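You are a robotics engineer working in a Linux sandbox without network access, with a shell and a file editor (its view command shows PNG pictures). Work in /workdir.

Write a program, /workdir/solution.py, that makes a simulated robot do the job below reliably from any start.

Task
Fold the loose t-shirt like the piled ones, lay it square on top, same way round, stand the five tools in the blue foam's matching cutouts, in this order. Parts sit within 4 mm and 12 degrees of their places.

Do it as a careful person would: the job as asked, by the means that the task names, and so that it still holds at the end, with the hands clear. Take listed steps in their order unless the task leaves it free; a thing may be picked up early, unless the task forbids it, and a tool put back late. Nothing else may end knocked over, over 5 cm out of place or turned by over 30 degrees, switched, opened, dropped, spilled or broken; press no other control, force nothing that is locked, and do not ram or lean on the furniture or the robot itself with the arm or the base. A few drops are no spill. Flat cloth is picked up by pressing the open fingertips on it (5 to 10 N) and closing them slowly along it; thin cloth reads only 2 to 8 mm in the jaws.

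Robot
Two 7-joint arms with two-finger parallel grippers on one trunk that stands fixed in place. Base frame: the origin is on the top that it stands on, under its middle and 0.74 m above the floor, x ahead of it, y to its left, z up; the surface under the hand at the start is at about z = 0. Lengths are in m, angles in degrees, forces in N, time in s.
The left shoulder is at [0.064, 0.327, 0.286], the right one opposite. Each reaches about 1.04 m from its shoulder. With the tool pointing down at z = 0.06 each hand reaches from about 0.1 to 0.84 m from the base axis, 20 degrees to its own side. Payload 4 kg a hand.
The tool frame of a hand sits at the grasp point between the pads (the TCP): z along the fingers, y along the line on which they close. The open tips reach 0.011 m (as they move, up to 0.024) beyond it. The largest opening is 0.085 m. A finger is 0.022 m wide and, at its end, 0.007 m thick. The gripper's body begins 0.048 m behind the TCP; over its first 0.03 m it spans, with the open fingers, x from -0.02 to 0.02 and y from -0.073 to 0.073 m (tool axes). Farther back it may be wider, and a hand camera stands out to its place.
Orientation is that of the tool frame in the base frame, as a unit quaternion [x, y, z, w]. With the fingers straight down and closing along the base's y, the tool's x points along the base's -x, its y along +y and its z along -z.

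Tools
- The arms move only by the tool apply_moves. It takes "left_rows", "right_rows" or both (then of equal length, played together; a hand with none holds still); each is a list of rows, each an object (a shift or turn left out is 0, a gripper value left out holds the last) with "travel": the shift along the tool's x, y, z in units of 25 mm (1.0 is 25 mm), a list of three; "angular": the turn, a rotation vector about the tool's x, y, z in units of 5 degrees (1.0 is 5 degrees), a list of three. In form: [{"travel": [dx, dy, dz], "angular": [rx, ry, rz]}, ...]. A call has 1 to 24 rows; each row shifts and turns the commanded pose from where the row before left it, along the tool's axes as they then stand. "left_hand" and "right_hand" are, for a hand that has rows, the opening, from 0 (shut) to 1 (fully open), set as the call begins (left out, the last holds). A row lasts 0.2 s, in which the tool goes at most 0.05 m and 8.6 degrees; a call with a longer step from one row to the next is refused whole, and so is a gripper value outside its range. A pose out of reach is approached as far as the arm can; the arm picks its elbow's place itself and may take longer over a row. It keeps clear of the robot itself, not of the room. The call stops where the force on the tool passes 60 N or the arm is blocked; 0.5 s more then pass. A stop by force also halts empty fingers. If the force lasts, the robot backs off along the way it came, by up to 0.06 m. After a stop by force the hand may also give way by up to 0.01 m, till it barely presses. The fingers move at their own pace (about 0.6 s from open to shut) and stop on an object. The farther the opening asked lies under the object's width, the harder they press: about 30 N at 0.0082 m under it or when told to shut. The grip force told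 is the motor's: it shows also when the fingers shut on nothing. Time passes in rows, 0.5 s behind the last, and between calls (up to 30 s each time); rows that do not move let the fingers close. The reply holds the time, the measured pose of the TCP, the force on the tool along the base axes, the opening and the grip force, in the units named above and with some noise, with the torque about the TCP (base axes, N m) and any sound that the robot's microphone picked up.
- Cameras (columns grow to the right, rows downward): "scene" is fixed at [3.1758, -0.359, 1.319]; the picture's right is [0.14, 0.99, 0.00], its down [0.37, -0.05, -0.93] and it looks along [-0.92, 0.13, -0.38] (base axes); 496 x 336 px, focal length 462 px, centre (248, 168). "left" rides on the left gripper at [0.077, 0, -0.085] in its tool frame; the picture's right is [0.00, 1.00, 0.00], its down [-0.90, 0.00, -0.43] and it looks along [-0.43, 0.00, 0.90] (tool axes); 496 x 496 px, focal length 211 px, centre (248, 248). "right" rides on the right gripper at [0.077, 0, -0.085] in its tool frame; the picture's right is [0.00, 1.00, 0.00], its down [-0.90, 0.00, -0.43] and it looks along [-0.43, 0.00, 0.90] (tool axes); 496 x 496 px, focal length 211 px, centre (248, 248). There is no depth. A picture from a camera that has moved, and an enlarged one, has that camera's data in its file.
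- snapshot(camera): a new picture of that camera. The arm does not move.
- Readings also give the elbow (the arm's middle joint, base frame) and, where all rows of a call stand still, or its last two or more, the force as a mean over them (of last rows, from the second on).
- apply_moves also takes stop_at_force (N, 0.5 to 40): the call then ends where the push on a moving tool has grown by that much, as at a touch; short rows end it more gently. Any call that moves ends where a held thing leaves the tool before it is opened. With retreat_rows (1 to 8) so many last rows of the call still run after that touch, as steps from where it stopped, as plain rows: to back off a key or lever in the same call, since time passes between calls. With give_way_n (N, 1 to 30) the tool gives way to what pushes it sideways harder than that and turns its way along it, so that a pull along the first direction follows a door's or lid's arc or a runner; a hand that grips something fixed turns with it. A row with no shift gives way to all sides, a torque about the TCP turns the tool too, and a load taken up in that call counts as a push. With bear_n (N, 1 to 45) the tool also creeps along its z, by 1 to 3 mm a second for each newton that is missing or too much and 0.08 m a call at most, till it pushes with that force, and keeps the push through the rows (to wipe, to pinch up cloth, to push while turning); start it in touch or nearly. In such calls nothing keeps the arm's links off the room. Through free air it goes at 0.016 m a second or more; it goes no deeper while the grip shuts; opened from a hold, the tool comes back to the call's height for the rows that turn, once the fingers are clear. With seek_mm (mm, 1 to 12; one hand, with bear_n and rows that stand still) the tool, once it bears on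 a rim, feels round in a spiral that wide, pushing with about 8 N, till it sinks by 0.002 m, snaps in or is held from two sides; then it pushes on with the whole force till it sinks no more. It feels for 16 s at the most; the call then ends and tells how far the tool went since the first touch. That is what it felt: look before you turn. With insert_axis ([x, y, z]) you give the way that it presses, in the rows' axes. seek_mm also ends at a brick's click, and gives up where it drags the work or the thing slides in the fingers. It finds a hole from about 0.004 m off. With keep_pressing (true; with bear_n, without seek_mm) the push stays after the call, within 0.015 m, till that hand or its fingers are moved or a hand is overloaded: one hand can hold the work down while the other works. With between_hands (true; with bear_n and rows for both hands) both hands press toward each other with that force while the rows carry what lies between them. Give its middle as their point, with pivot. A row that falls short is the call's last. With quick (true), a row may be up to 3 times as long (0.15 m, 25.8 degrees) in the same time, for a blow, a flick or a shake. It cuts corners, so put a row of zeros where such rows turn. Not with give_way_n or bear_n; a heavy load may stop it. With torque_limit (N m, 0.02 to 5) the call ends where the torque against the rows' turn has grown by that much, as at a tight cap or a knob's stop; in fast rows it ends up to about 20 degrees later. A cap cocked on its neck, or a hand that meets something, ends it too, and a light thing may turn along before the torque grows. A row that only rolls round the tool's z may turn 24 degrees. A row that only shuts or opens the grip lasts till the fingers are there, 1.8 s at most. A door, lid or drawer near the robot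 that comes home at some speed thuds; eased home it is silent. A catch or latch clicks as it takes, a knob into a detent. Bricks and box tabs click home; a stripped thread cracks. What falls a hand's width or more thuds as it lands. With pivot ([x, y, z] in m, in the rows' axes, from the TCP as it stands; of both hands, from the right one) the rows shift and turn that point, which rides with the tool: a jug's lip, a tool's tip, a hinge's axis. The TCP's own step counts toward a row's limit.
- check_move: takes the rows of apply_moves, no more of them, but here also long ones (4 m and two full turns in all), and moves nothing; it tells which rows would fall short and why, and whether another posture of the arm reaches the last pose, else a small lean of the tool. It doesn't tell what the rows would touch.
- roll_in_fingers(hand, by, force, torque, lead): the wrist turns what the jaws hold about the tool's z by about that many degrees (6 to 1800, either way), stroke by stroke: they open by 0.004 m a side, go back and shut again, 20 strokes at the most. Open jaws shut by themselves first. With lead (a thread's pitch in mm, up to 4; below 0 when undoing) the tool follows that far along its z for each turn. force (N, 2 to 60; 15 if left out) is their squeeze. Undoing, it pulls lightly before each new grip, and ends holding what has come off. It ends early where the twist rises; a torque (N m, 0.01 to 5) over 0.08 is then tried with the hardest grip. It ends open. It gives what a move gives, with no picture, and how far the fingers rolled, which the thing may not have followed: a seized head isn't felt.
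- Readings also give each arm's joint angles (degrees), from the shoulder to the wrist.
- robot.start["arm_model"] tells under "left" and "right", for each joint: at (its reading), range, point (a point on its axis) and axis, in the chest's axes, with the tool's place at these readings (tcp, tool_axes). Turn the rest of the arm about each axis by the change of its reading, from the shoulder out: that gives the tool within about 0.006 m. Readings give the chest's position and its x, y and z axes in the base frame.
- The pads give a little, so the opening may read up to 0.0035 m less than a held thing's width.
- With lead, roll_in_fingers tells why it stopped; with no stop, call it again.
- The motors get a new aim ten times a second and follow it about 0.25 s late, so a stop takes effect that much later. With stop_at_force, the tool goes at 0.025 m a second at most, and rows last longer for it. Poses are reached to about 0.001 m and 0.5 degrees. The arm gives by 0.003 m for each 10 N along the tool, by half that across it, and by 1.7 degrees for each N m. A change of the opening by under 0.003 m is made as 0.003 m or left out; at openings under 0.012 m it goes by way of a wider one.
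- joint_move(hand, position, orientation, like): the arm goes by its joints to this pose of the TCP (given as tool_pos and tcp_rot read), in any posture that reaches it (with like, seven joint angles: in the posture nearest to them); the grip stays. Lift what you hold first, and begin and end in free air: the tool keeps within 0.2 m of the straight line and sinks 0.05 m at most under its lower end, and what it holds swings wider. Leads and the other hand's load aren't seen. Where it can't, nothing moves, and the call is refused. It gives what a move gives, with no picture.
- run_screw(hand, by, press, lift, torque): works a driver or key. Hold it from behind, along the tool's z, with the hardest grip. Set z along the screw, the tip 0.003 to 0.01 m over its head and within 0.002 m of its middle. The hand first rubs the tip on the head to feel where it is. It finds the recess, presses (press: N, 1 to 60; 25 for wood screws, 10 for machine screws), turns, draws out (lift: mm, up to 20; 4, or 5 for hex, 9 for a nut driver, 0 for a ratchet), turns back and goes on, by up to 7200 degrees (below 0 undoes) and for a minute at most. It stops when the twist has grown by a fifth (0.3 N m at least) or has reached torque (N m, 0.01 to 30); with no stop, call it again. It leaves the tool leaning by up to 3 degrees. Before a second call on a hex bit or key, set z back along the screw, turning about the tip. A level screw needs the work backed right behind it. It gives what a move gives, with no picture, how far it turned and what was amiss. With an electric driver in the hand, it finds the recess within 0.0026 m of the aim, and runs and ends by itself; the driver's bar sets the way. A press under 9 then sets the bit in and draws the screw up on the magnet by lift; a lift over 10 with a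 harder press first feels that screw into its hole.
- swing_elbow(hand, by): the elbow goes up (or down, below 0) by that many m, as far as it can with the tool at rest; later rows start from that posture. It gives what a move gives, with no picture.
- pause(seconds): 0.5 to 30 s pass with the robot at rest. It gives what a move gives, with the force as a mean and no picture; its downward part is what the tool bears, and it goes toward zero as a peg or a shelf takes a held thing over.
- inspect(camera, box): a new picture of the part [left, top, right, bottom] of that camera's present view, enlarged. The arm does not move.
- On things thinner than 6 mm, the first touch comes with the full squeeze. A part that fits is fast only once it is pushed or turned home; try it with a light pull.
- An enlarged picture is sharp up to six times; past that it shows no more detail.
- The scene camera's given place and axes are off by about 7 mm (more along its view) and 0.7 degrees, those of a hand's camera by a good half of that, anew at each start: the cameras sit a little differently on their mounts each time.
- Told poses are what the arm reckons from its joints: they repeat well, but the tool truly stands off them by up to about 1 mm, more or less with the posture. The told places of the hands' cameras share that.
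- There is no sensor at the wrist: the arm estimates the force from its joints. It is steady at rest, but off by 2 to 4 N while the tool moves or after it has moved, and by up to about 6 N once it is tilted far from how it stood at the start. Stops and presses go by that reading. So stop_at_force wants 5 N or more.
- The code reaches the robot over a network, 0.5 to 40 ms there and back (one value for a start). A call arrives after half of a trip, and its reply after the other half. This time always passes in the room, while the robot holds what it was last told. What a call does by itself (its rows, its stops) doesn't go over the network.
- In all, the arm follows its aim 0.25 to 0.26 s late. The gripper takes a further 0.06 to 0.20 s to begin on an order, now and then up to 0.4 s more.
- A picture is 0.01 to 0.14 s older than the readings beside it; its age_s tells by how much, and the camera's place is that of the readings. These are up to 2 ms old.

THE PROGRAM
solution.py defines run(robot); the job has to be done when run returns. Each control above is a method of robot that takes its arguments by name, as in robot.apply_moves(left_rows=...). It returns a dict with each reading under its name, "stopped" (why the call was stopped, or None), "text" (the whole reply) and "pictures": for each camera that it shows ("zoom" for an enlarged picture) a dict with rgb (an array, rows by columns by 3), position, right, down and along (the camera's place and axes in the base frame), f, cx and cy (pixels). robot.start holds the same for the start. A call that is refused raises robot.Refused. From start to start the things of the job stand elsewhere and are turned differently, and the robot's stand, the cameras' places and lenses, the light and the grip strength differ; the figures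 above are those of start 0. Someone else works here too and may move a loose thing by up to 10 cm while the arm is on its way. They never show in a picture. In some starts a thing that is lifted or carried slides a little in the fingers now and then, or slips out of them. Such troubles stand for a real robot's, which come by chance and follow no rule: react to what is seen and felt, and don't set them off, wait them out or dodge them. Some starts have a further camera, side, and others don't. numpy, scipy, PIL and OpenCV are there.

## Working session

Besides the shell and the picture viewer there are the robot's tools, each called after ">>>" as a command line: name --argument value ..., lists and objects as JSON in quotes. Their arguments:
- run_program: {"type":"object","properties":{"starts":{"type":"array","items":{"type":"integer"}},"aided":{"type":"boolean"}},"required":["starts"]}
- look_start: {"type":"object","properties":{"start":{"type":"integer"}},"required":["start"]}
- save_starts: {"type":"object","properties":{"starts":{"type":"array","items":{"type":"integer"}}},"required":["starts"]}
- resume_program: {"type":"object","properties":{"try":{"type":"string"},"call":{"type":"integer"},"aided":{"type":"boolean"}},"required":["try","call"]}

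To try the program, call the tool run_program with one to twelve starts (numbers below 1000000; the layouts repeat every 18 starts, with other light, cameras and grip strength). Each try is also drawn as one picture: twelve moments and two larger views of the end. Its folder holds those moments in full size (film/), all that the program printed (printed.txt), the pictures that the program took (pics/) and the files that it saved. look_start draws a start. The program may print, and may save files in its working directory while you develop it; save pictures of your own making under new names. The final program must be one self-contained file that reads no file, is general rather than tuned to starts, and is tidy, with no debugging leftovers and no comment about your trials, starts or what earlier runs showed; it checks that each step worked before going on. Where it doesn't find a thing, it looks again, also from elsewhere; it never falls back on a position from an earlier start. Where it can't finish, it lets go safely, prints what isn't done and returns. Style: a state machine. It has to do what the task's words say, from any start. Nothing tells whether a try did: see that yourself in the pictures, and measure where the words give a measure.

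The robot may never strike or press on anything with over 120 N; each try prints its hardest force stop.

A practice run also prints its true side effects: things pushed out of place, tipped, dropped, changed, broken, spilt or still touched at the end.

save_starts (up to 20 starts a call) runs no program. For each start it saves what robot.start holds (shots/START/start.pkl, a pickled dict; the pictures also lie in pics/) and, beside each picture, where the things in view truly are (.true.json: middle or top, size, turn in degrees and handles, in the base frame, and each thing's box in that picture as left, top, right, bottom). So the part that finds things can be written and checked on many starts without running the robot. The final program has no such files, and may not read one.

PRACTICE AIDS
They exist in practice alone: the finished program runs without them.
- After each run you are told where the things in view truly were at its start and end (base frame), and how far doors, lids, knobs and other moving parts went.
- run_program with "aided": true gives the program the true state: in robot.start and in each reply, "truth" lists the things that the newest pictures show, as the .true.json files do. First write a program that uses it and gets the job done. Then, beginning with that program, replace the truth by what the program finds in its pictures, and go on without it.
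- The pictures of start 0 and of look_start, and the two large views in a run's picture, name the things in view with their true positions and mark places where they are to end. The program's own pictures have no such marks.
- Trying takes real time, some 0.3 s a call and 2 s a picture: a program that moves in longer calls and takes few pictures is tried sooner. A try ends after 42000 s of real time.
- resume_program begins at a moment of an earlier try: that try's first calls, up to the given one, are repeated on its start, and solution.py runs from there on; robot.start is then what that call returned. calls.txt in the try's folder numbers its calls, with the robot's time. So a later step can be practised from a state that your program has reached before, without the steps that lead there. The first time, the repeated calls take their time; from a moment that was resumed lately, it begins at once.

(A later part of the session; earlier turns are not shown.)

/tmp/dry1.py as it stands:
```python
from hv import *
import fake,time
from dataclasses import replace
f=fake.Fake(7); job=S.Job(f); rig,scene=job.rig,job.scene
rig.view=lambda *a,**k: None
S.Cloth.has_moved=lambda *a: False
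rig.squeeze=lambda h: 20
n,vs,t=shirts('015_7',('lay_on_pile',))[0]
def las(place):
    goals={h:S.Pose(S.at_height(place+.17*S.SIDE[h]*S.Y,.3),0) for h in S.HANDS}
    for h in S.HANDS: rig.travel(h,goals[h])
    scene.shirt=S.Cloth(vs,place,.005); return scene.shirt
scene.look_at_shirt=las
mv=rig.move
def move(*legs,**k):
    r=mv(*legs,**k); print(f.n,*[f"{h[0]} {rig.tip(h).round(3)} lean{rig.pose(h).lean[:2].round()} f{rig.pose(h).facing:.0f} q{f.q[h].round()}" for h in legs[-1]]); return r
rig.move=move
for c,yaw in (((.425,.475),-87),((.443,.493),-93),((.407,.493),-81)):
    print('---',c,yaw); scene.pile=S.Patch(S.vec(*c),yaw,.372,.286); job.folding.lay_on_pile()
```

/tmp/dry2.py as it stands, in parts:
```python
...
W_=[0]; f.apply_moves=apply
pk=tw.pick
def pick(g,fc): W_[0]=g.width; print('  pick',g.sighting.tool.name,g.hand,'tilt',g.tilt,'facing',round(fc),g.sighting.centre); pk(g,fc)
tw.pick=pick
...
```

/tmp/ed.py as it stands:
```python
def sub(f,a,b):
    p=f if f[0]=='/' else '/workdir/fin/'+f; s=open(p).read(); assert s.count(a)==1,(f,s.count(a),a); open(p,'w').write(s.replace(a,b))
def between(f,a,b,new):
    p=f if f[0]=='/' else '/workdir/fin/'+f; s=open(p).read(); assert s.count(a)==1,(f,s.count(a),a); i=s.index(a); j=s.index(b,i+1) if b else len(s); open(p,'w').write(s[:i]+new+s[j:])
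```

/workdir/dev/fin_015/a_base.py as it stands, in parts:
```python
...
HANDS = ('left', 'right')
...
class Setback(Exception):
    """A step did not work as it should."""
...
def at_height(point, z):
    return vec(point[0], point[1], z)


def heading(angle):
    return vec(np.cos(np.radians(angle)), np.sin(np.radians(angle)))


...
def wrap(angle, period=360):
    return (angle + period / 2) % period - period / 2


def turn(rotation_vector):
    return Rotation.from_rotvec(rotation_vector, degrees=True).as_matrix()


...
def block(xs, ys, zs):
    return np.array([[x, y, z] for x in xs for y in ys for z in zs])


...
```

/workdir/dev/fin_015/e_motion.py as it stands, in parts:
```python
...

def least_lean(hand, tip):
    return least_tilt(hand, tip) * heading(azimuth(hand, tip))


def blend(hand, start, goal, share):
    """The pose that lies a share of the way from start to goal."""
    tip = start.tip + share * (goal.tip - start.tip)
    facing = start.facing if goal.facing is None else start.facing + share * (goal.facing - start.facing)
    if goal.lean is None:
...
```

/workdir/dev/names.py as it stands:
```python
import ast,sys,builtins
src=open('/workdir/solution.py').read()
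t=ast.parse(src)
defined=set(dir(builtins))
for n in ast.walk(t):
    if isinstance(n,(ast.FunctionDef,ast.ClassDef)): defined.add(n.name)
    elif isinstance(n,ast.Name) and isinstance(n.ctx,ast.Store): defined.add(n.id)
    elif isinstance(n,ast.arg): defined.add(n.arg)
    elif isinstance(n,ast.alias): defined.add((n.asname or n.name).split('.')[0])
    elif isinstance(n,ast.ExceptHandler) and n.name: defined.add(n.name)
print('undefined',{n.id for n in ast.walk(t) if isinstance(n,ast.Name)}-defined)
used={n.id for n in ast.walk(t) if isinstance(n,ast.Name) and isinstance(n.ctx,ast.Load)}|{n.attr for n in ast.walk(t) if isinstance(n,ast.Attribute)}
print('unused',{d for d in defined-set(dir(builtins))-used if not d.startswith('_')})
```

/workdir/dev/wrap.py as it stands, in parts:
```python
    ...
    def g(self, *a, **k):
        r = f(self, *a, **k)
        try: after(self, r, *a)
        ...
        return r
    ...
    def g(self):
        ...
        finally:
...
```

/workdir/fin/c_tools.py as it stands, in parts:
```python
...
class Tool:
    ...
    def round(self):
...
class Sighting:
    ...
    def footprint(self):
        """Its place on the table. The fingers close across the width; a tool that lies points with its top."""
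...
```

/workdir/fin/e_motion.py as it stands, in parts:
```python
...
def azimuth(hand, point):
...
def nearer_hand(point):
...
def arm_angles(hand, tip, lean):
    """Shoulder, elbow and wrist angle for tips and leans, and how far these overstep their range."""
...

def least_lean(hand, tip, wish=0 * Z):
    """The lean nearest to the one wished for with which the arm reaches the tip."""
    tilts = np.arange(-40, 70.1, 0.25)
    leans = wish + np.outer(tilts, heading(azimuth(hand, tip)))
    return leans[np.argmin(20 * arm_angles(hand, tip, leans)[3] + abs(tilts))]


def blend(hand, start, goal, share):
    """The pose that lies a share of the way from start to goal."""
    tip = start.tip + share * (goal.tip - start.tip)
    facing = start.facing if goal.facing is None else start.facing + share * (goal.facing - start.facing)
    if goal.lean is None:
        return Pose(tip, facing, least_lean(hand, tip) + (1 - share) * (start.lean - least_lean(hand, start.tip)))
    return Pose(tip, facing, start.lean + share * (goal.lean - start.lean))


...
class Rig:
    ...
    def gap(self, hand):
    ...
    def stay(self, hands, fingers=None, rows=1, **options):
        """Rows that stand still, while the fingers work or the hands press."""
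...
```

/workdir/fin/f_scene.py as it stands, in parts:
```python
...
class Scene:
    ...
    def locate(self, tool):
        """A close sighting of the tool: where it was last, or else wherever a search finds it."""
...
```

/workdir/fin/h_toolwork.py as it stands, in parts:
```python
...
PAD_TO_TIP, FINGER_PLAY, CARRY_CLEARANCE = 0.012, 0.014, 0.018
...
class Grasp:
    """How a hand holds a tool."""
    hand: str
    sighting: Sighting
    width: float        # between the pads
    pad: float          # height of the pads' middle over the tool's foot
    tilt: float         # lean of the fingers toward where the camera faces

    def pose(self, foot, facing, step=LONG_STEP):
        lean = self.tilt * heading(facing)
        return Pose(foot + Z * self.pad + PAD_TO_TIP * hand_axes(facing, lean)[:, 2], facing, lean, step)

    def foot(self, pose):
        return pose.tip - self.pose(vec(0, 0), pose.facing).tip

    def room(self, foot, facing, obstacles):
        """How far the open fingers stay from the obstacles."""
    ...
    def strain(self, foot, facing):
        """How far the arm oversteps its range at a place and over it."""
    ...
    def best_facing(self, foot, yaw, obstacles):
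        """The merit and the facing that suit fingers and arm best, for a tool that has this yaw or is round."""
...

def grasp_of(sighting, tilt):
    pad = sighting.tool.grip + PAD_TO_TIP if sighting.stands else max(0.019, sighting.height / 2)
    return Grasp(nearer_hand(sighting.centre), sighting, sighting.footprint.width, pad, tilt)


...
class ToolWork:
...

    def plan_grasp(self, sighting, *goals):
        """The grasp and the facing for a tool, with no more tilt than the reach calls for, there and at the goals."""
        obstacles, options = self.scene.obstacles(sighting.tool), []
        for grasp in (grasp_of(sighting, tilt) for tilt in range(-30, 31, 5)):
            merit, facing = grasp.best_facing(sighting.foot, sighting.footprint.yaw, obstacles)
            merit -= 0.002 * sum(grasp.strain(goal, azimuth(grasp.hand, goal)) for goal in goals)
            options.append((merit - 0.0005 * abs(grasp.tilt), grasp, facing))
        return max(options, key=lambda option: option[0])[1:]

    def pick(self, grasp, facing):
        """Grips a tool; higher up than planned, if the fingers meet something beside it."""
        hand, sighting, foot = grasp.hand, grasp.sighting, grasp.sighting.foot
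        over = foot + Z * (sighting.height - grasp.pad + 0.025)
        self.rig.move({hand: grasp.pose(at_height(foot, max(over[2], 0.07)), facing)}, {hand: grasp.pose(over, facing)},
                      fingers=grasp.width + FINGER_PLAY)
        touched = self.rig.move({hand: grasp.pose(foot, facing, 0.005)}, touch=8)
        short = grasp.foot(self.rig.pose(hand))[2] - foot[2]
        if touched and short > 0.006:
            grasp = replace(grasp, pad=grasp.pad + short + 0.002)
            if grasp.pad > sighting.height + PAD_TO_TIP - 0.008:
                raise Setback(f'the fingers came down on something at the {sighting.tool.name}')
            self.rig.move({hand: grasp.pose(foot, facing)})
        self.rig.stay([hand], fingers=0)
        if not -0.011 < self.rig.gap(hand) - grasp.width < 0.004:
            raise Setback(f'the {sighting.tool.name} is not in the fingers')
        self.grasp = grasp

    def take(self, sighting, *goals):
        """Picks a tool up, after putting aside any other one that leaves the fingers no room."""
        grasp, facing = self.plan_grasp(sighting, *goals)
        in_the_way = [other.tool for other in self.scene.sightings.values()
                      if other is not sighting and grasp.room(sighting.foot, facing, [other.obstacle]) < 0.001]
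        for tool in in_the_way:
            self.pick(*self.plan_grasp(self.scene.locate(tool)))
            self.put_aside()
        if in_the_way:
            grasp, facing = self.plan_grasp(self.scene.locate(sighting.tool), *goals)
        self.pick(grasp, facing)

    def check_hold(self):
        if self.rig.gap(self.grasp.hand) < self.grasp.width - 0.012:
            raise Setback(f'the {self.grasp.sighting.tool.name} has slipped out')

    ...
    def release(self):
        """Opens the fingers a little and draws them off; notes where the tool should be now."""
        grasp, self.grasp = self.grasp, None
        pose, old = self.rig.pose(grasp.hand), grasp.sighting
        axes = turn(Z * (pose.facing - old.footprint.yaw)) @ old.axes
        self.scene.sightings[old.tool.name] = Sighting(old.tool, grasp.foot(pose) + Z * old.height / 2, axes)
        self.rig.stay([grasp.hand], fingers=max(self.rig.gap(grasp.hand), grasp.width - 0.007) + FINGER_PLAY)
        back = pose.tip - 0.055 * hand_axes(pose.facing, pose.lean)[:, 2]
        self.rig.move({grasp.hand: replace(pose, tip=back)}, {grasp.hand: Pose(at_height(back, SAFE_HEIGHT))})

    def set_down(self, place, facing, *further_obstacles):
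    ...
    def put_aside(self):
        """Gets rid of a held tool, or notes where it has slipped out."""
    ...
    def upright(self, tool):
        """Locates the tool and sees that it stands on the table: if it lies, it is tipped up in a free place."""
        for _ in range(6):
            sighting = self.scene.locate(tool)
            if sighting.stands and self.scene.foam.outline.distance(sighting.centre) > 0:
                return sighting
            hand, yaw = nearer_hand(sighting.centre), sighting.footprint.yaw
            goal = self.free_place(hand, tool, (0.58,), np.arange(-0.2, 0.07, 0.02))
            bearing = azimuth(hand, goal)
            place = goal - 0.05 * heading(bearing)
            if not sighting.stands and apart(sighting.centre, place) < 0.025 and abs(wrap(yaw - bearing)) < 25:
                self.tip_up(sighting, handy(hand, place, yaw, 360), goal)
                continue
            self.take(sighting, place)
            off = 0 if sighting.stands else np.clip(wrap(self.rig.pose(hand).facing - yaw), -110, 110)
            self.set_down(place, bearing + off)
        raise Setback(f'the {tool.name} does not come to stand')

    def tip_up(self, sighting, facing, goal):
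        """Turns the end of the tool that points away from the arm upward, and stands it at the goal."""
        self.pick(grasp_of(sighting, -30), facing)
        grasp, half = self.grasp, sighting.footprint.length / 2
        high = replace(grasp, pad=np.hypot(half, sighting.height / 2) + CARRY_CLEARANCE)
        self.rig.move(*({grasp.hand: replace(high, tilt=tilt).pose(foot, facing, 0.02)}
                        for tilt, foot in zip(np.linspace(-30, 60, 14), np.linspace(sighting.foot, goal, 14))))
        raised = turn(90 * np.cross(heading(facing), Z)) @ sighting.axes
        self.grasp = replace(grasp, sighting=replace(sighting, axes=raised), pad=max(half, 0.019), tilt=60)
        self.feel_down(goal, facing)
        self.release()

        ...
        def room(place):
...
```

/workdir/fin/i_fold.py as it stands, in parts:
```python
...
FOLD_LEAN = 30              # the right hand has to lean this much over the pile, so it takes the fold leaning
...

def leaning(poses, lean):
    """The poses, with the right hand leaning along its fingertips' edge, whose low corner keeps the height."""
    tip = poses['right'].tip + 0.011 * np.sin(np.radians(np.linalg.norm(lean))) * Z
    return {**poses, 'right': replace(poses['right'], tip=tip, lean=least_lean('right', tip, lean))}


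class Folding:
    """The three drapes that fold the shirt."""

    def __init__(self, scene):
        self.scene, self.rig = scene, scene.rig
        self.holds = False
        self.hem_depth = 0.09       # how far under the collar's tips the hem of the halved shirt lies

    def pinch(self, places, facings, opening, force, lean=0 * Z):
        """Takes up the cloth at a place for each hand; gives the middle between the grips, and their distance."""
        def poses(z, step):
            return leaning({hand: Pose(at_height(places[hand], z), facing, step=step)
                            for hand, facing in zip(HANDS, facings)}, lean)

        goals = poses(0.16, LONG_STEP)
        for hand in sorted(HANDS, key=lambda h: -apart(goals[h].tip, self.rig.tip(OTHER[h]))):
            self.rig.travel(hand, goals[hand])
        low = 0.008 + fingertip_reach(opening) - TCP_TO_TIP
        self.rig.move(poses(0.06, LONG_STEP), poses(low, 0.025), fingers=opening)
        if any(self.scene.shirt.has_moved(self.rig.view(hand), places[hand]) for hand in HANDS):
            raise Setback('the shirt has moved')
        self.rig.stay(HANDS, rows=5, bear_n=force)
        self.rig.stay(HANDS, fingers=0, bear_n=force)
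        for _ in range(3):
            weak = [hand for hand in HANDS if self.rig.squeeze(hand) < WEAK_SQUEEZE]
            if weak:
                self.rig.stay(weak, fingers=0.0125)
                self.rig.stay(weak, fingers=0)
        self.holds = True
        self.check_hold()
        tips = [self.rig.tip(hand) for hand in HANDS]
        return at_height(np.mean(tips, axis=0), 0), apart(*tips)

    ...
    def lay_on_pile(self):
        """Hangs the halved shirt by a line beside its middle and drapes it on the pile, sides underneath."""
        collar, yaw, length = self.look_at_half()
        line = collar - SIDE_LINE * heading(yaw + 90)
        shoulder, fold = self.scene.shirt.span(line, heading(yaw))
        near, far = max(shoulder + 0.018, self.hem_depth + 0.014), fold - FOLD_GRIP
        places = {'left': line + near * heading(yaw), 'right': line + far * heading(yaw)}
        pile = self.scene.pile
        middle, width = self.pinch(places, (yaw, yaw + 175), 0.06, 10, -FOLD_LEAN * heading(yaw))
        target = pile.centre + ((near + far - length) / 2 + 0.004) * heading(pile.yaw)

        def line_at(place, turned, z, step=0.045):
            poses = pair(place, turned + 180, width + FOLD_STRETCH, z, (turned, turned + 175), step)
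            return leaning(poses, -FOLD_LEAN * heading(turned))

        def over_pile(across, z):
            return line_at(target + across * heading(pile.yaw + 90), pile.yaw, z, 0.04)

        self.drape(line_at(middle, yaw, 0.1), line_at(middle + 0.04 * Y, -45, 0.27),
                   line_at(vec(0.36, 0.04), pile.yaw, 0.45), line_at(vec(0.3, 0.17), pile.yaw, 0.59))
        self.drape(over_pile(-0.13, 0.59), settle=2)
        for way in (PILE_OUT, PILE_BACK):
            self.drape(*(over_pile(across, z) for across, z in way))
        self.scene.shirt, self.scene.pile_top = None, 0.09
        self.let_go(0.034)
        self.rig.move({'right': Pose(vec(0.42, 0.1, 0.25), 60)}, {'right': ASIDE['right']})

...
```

```bash
cd /tmp && cat > e1.py <<'EOF'
from ed import *
# grasp carries its facing
sub('h_toolwork.py','''    tilt: float         # lean of the fingers toward where the camera faces
''','''    tilt: float         # lean of the fingers toward where the camera faces
    facing: float       # of the hand when it takes the tool
''')
sub('h_toolwork.py','''def grasp_of(sighting, tilt):
    pad = sighting.tool.grip + PAD_TO_TIP if sighting.stands else max(0.019, sighting.height / 2)
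    return Grasp(nearer_hand(sighting.centre), sighting, sighting.footprint.width, pad, tilt)
''','''def grasp_of(sighting, tilt, facing=None):
    pad = sighting.tool.grip + PAD_TO_TIP if sighting.stands else max(0.019, sighting.height / 2)
    return Grasp(nearer_hand(sighting.centre), sighting, sighting.footprint.width, pad, tilt, facing)
''')
between('h_toolwork.py','    def plan_grasp(self','    def check_hold(self):','''    def plan_grasp(self, sighting, *goals):
        """The grasp for a tool, with no more tilt than the reach calls for, there and at the goals."""
        obstacles, options = self.scene.obstacles(sighting.tool), []
        for grasp in (grasp_of(sighting, tilt) for tilt in range(-30, 31, 5)):
            merit, grasp.facing = grasp.best_facing(sighting.foot, sighting.footprint.yaw, obstacles)
            merit -= 0.002 * sum(grasp.strain(goal, azimuth(grasp.hand, goal)) for goal in goals)
            options.append((merit - 0.0005 * abs(grasp.tilt), grasp))
        return max(options, key=lambda option: option[0])[1]

    def pick(self, grasp):
        """Grips a tool; higher up than planned, if the fingers meet something beside it."""
        hand, sighting, foot, facing = grasp.hand, grasp.sighting, grasp.sighting.foot, grasp.facing
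        over = foot + Z * (sighting.height - grasp.pad + 0.025)
        self.rig.move({hand: grasp.pose(at_height(foot, max(over[2], 0.07)), facing)}, {hand: grasp.pose(over, facing)},
                      fingers=grasp.width + FINGER_PLAY)
        touched = self.rig.move({hand: grasp.pose(foot, facing, 0.005)}, touch=8)
        short = grasp.foot(self.rig.pose(hand))[2] - foot[2]
        if touched and short > 0.006:
            grasp = replace(grasp, pad=grasp.pad + short + 0.002)
            if grasp.pad > sighting.height + PAD_TO_TIP - 0.008:
                raise Setback(f'the fingers came down on something at the {sighting.tool.name}')
            self.rig.move({hand: grasp.pose(foot, facing)})
        self.rig.stay([hand], fingers=0)
        if not -0.011 < self.rig.gap(hand) - grasp.width < 0.004:
            raise Setback(f'the {sighting.tool.name} is not in the fingers')
        self.grasp = grasp

    def take(self, sighting, *goals):
        """Picks a tool up, after putting aside any other one that leaves the fingers no room."""
        grasp = self.plan_grasp(sighting, *goals)
        in_the_way = [other.tool for other in self.scene.sightings.values()
                      if other is not sighting and grasp.room(sighting.foot, grasp.facing, [other.obstacle]) < 0.001]
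        for tool in in_the_way:
            self.pick(self.plan_grasp(self.scene.locate(tool)))
            self.put_aside()
        self.pick(self.plan_grasp(self.scene.locate(sighting.tool), *goals) if in_the_way else grasp)

''')
sub('h_toolwork.py','axes = turn(Z * (pose.facing - old.footprint.yaw)) @ old.axes','axes = turn(Z * (pose.facing - grasp.facing)) @ old.axes')
sub('h_toolwork.py','''            off = 0 if sighting.stands else np.clip(wrap(self.rig.pose(hand).facing - yaw), -110, 110)
            self.set_down(place, bearing + off)
''','''            outward = azimuth(hand, sighting.centre)
            off = 0 if sighting.stands else wrap(self.grasp.facing - outward) - wrap(yaw - outward)
            self.set_down(place, bearing + np.clip(off, -110, 110))
''')
sub('h_toolwork.py','self.pick(grasp_of(sighting, -30), facing)','self.pick(grasp_of(sighting, -30, facing))')
# lean
between('e_motion.py','def least_lean(','def blend(','''def least_lean(hand, tip):
    """The least lean with which the arm reaches the tip."""
    tilts = np.arange(-40, 70.1, 0.25)
    leans = np.outer(tilts, heading(azimuth(hand, tip)))
    return leans[np.argmin(20 * arm_angles(hand, tip, leans)[3] + abs(tilts))]


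''')
between('i_fold.py','def leaning(','class Folding:','''def leaning(poses, tilt, yaw):
    """The poses, with the right hand tilted against the heading yaw, and across it as its reach calls for."""
    tip = poses['right'].tip + 0.011 * np.sin(np.radians(tilt)) * Z
    extra = block(range(-30, 31), range(-35, 36), (0,))
    leans = (extra + tilt * X) @ turn(Z * (yaw + 180)).T
    toll = 20 * arm_angles('right', tip, leans)[3] + np.linalg.norm(extra * (2, 1, 0), axis=1)
    return {**poses, 'right': replace(poses['right'], tip=tip, lean=leans[np.argmin(toll)])}


''')
sub('i_fold.py','''    def pinch(self, places, facings, opening, force, lean=0 * Z):''','''    def pinch(self, places, facings, opening, force, tilt=0):''')
sub('i_fold.py','''                            for hand, facing in zip(HANDS, facings)}, lean)''','''                            for hand, facing in zip(HANDS, facings)}, tilt, facings[0])''')
sub('i_fold.py','0.06, 10, -FOLD_LEAN * heading(yaw))','0.06, 10, FOLD_LEAN)')
sub('i_fold.py','return leaning(poses, -FOLD_LEAN * heading(turned))','return leaning(poses, FOLD_LEAN, turned)')
sub('/tmp/dry2.py',"def pick(g,fc): W_[0]=g.width; print('  pick',g.sighting.tool.name,g.hand,'tilt',g.tilt,'facing',round(fc),g.sighting.centre); pk(g,fc)","def pick(g): W_[0]=g.width; print('  pick',g.sighting.tool.name,g.hand,'tilt',g.tilt,'facing',round(g.facing),g.sighting.centre,round(g.sighting.footprint.yaw)); pk(g)")
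EOF
python3 e1.py && timeout 280 python3 dry2.py; timeout 250 python3 dry1.py
```

```text
  pick level right tilt -20 facing 53 [ 0.23  -0.293  0.017] 53
  release [ 0.53  -0.36  -0.006] -4 [-2. 54.  4. 76. -3. 70.  3.]
0.2582268714904785
  pick padlock left tilt 20 facing 51 [0.555 0.94  0.038] 51
  release [ 0.356  -0.1644  0.002 ] -90 [ 42.  46. -16.  98.  -1.  22.  39.]
  pick tape right tilt 0 facing 90 [ 0.278 -0.06   0.025] 90
  release [ 0.335   0.1463 -0.006 ] 60 [60. 50.  1. 84. -1. 47.  1.]
  pick jar right tilt 0 facing 78 [ 0.276  -0.16    0.0365] 0
  release [ 0.5083 -0.2908 -0.006 ] 5 [  8.  39.   5. 105.  -5.  36.   5.]
  pick penlight right tilt 0 facing 0 [ 0.288  -0.115   0.0375] 180
  release [ 0.4348  0.0448 -0.006 ] -65 [  51.   49.   11.   89.  -11.   44. -101.]
  pick penlight right tilt 0 facing 115 [0.4348 0.0448 0.0155] 115
  release [ 0.4348  0.0448 -0.006 ] 45 [ 52.  49.  12.  89. -13.  44.  11.]
  pick penlight right tilt -30 facing 45 [0.4348 0.0448 0.0155] 45
  release [ 0.4701  0.0801 -0.006 ] 45 [ 43.  60.  -2. 132.  -0. -71.   2.]
  pick penlight right tilt 0 facing 45 [0.4701 0.0801 0.036 ] 45
  release [ 0.3191 -0.1166  0.002 ] -11 [ 41.  28.   3. 126.  -3.  26. -47.]
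  pick padlock right tilt 0 facing 91 [ 0.358 -0.182  0.041] -89
  release [ 0.4942 -0.026  -0.006 ] 145 [ 29.  49. -11.  88.  12.  44. 101.]
  pick padlock right tilt 0 facing -35 [ 0.4942 -0.026   0.019 ] -35
  release [ 0.4942 -0.026  -0.006 ] 35 [ 28.  49. -12.  88.  13.  44. -10.]
  pick padlock right tilt -30 facing 35 [ 0.4942 -0.026   0.019 ] 35
  release [ 0.5351  0.0027 -0.006 ] 35 [ 37.  59.   3. 132.   1. -71.  -2.]
  pick padlock right tilt 0 facing 35 [0.5351 0.0027 0.038 ] 35
  release [ 0.356  -0.1644  0.002 ] 90 [ 27.  31.  -3. 126.   4.  23.  57.]
  pick level left tilt 0 facing 120 [0.5   0.6   0.009] -60
  release [ 0.4942  0.634  -0.006 ] 145 [ -29.   49.   10.   89.  -11.   44. -101.]
  pick level left tilt 0 facing -35 [0.4942 0.634  0.009 ] -35
  release [ 0.4942  0.634  -0.006 ] 35 [-28.  49.  12.  89. -13.  44.  11.]
  pick level left tilt -30 facing 35 [0.4942 0.634  0.009 ] 35
  release [ 0.5351  0.6627 -0.006 ] 35 [-37.  58.  -2. 132.  -0. -70.   2.]
  pick level left tilt 0 facing 125 [0.5351 0.6627 0.045 ] -55
  release [ 0.4942  0.634  -0.006 ] 145 [ -30.   46.    8.   88.   -8.   47. -103.]
  pick level left tilt 0 facing -35 [0.4942 0.634  0.045 ] -35
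  release [ 0.4942  0.634  -0.006 ] 35 [-28.  46.  12.  88. -12.  47.   9.]
  pick level left tilt -30 facing 35 [0.4942 0.634  0.045 ] 35
  release [ 0.5351  0.6627 -0.006 ] 35 [-36.  63.  -1. 131.   0. -73.   1.]
--- (0.425, 0.475) -87
2 l [0.4   0.155 0.3  ] lean[0. 0.] f0 q[ 27.  10.   0.  92.  -0.  78. -27.]
4 r [ 0.4   -0.185  0.3  ] lean[0. 0.] f-0 q[ 23.   9.   0.  94.   0.  77. -23.]
6 r [ 0.548 -0.157  0.165] lean[-28.   4.] f175 q[ 13.  57.   0.  43. -10. 106. 162.]
   !! 7 {'foreL-upR': np.float64(0.023), 'wrL-upR': np.float64(0.021)}
7 l [ 0.322 -0.158  0.16 ] lean[0. 0.] f0 q[ 59.  39.  -5.  74.   3.  68. -64.]
   !! 8 {'foreL-upR': np.float64(0.014), 'wrL-upR': np.float64(0.014)}
8 l [ 0.322 -0.158  0.003] lean[0. 0.] f0 q[ 60.  51.  -3.  83.   3.  47. -64.] r [ 0.548 -0.157  0.009] lean[-30.  -0.] f175 q[ 15.  69.   1.  46.  -8.  94. 162.]
   !! 9 {'foreL-upR': np.float64(0.026), 'wrL-upR': np.float64(0.026)}
   !! 10 {'foreL-upR': np.float64(0.026), 'wrL-upR': np.float64(0.026)}
   !! 11 {'foreL-upR': np.float64(0.015), 'wrL-upR': np.float64(0.015)}
11 l [0.294 0.289 0.59 ] lean[25. -4.] f-87 q[ 17. -20.   3.  68.   3. 106.  74.] r [0.306 0.051 0.595] lean[ 0. 30.] f88 q[ 36.  10.  -7.  45. -20. 103.  36.]
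12 l [0.291 0.548 0.59 ] lean[16. 15.] f-87 q[ 15. -12.  36.  60.  16. 108. 117.] r [0.303 0.31  0.595] lean[15. 43.] f88 q[66. 25. -4. 33.  1. 76. 19.]
13 l [0.584 0.563 0.32 ] lean[-0.  0.] f-87 q[-13.  39.  29.  46. -18.  98. 120.] r [0.596 0.326 0.326] lean[18. 36.] f88 q[45. 51. -5. 35. -8. 56. 43.]
14 l [0.306 0.549 0.054] lean[-0.  0.] f-87 q[-31.  26.  14. 127. -13.  29. 142.] r [0.318 0.311 0.059] lean[-2. 30.] f88 q[ 54.  49. -11.  84. -20.  23.  45.]
16 l [0.306 0.549 0.174] lean[-0.  0.] f-87 q[-29.  11.  15. 117.  -4.  53. 133.] r [0.318 0.311 0.18 ] lean[2. 4.] f88 q[70. 57. 10. 34. -8. 85. 23.]
17 r [ 0.38 -0.42  0.28] lean[ 0. -0.] f-0 q[ 12.   4.  31. 104.  -2.  73.  19.]
--- (0.443, 0.493) -93
18 l [0.4   0.155 0.3  ] lean[ 0. -0.] f-0 q[ 19.  11. -10.  92.   2.  78. -29.]
20 r [ 0.4   -0.185  0.3  ] lean[0. 0.] f-0 q[ 23.   9.   0.  94.   0.  77. -23.]
22 r [ 0.548 -0.157  0.165] lean[-28.   4.] f175 q[ 13.  57.   0.  43. -10. 106. 162.]
   !! 23 {'foreL-upR': np.float64(0.023), 'wrL-upR': np.float64(0.021)}
23 l [ 0.322 -0.158  0.16 ] lean[ 0. -0.] f0 q[ 56.  39. -10.  74.   7.  68. -67.]
   !! 24 {'foreL-upR': np.float64(0.014), 'wrL-upR': np.float64(0.014)}
24 l [ 0.322 -0.158  0.003] lean[0. 0.] f0 q[ 58.  51.  -7.  83.   7.  47. -67.] r [ 0.548 -0.157  0.009] lean[-30.  -0.] f175 q[ 15.  69.   1.  46.  -8.  94. 162.]
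   !! 25 {'foreL-upR': np.float64(0.026), 'wrL-upR': np.float64(0.026)}
   !! 26 {'foreL-upR': np.float64(0.026), 'wrL-upR': np.float64(0.026)}
   !! 27 {'foreL-upR': np.float64(0.015), 'wrL-upR': np.float64(0.015)}
27 l [0.306 0.289 0.59 ] lean[25. -4.] f-93 q[ 14. -18.   2.  67.   2. 106.  82.] r [0.294 0.051 0.595] lean[ 2. 30.] f82 q[ 36.   8. -10.  47. -18. 101.  29.]
28 l [0.317 0.58  0.59 ] lean[16. 15.] f-93 q[  2.  -4.  40.  55.   5. 106. 134.] r [0.305 0.342 0.595] lean[18. 45.] f82 q[69. 27. -5. 33.  6. 71. 10.]
29 l [0.61  0.564 0.32 ] lean[ 0. -0.] f-93 q[-17.  44.  21.  36. -15. 102. 122.] r [0.598 0.327 0.326] lean[18. 36.] f82 q[44. 51. -8. 33. -5. 57. 36.]
30 l [0.332 0.579 0.054] lean[-0. -0.] f-93 q[-35.  29.  11. 120. -10.  32. 145.] r [0.32  0.341 0.059] lean[ 2. 30.] f82 q[ 59.  51.  -9.  80. -13.  22.  31.]
32 l [0.332 0.579 0.174] lean[0. 0.] f-93 q[-33.  16.  12. 110.  -4.  54. 140.] r [0.32  0.341 0.18 ] lean[3. 8.] f82 q[71. 57.  7. 34. -6. 80. 15.]
33 r [ 0.38 -0.42  0.28] lean[-0. -0.] f0 q[ 11.   4.  29. 103.  -2.  73.  19.]
--- (0.407, 0.493) -81
34 l [0.4   0.155 0.3  ] lean[0. 0.] f0 q[ 20.  11.  -9.  92.   2.  78. -29.]
35 r [ 0.4   -0.185  0.3  ] lean[0. 0.] f-0 q[ 29.   8.   7.  94.  -1.  77. -22.]
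37 r [ 0.548 -0.157  0.165] lean[-28.   4.] f175 q[ 13.  57.   0.  43. -10. 106. 162.]
   !! 38 {'foreL-upR': np.float64(0.023), 'wrL-upR': np.float64(0.021)}
38 l [ 0.322 -0.158  0.16 ] lean[-0. -0.] f0 q[ 56.  39. -10.  74.   7.  68. -67.]
   !! 39 {'foreL-upR': np.float64(0.014), 'wrL-upR': np.float64(0.014)}
39 l [ 0.322 -0.158  0.003] lean[0. 0.] f0 q[ 58.  51.  -6.  83.   7.  47. -67.] r [ 0.548 -0.157  0.009] lean[-30.  -0.] f175 q[ 15.  69.   1.  46.  -8.  94. 162.]
   !! 40 {'foreL-upR': np.float64(0.026), 'wrL-upR': np.float64(0.026)}
   !! 41 {'foreL-upR': np.float64(0.026), 'wrL-upR': np.float64(0.026)}
   !! 42 {'foreL-upR': np.float64(0.015), 'wrL-upR': np.float64(0.015)}
42 l [0.281 0.288 0.59 ] lean[26. -5.] f-81 q[ 18. -22.   2.  69.   3. 106.  67.] r [0.319 0.052 0.595] lean[ 0. 31.] f94 q[ 35.  10.  -5.  45. -23. 102.  44.]
43 l [0.266 0.552 0.59 ] lean[16. 17.] f-81 q[ 19. -16.  34.  62.  22. 109. 108.] r [0.303 0.317 0.595] lean[14. 44.] f94 q[67. 26. -3. 34. -1. 75. 25.]
44 l [0.555 0.598 0.32 ] lean[-0.  0.] f-81 q[-14.  38.  36.  49. -21.  98. 121.] r [0.593 0.362 0.326] lean[20. 40.] f94 q[47. 52. -4. 34. -9. 51. 48.]
45 l [0.281 0.554 0.054] lean[-0. -0.] f-81 q[-32.  25.  17. 130. -15.  28. 143.] r [0.318 0.319 0.06 ] lean[-5. 30.] f94 q[ 53.  51. -11.  80. -22.  27.  53.]
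47 l [0.281 0.554 0.174] lean[-0.  0.] f-81 q[-29.   9.  19. 119.  -4.  52. 131.] r [0.318 0.319 0.18 ] lean[2. 5.] f94 q[71. 57. 10. 34. -8. 85. 29.]
48 r [ 0.38 -0.42  0.28] lean[ 0. -0.] f0 q[ 13.   4.  31. 104.  -2.  73.  19.]Traceback (most recent call last):
  File "/tmp/dry2.py", line 36, in <module>
    put('level',.5,.6,-60,2); tw.insert(T['level'])
                              ~~~~~~~~~^^^^^^^^^^^^
  File "fin", line 1349, in insert
  File "fin", line 1283, in upright
S.Setback: the level does not come to stand
```

```bash
cd /tmp && python3 - <<'EOF'
from ed import *
sub('h_toolwork.py','''        for _ in range(6):
            sighting = self.scene.locate(tool)''','''        for _ in range(9):
            sighting = self.scene.locate(tool)''')
EOF
timeout 280 python3 dry2.py | tail -22; cd /workdir; python3 dev/mk2.py wrap.py x2.py && python3 dev/names.py; cp -r fin dev/fin_016
```

```text
  release [ 0.4942  0.634  -0.006 ] 145 [ -29.   49.   10.   89.  -11.   44. -101.]
  pick level left tilt 0 facing -35 [0.4942 0.634  0.009 ] -35
  release [ 0.4942  0.634  -0.006 ] 35 [-28.  49.  12.  89. -13.  44.  11.]
  pick level left tilt -30 facing 35 [0.4942 0.634  0.009 ] 35
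  release [ 0.5351  0.6627 -0.006 ] 35 [-37.  58.  -2. 132.  -0. -70.   2.]
  pick level left tilt 0 facing 125 [0.5351 0.6627 0.045 ] -55
  release [ 0.4942  0.634  -0.006 ] 145 [ -30.   46.    8.   88.   -8.   47. -103.]
  pick level left tilt 0 facing -35 [0.4942 0.634  0.045 ] -35
  release [ 0.4942  0.634  -0.006 ] 35 [-28.  46.  12.  88. -12.  47.   9.]
  pick level left tilt -30 facing 35 [0.4942 0.634  0.045 ] 35
  release [ 0.5351  0.6627 -0.006 ] 35 [-36.  63.  -1. 131.   0. -73.   1.]
  pick level left tilt 0 facing 35 [0.5351 0.6627 0.017 ] -145
  release [ 0.3556 -0.0696  0.002 ] -90 [50. 44. -5. 95.  5. 41. 32.]
  pick jar left tilt 0 facing 50 [0.4   0.9   0.022] -130
  release [ 0.4942  0.634  -0.006 ] -75 [-43.  49. -13.  88.  14.  44.  99.]
  pick jar left tilt 0 facing 105 [0.4942 0.634  0.022 ] 105
  release [ 0.4942  0.634  -0.006 ] 35 [-42.  49. -12.  88.  13.  44. -10.]
  pick jar left tilt -30 facing 35 [0.4942 0.634  0.022 ] 35
  release [ 0.5351  0.6627 -0.006 ] 35 [-33.  61.   3. 131.   1. -72.  -2.]
  pick jar left tilt 0 facing 35 [0.5351 0.6627 0.0285] 35
  release [ 0.2776 -0.1596  0.002 ] -96 [64. 47. -4. 86.  4. 47. 27.]
5.463190793991089
undefined set()
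unused {'park_tools', 'clear_foam', 'survey', 'return_foam', 'stand_tools', 'fetch_pile', 'retire', 'check_fold', 'return_pile'}
```

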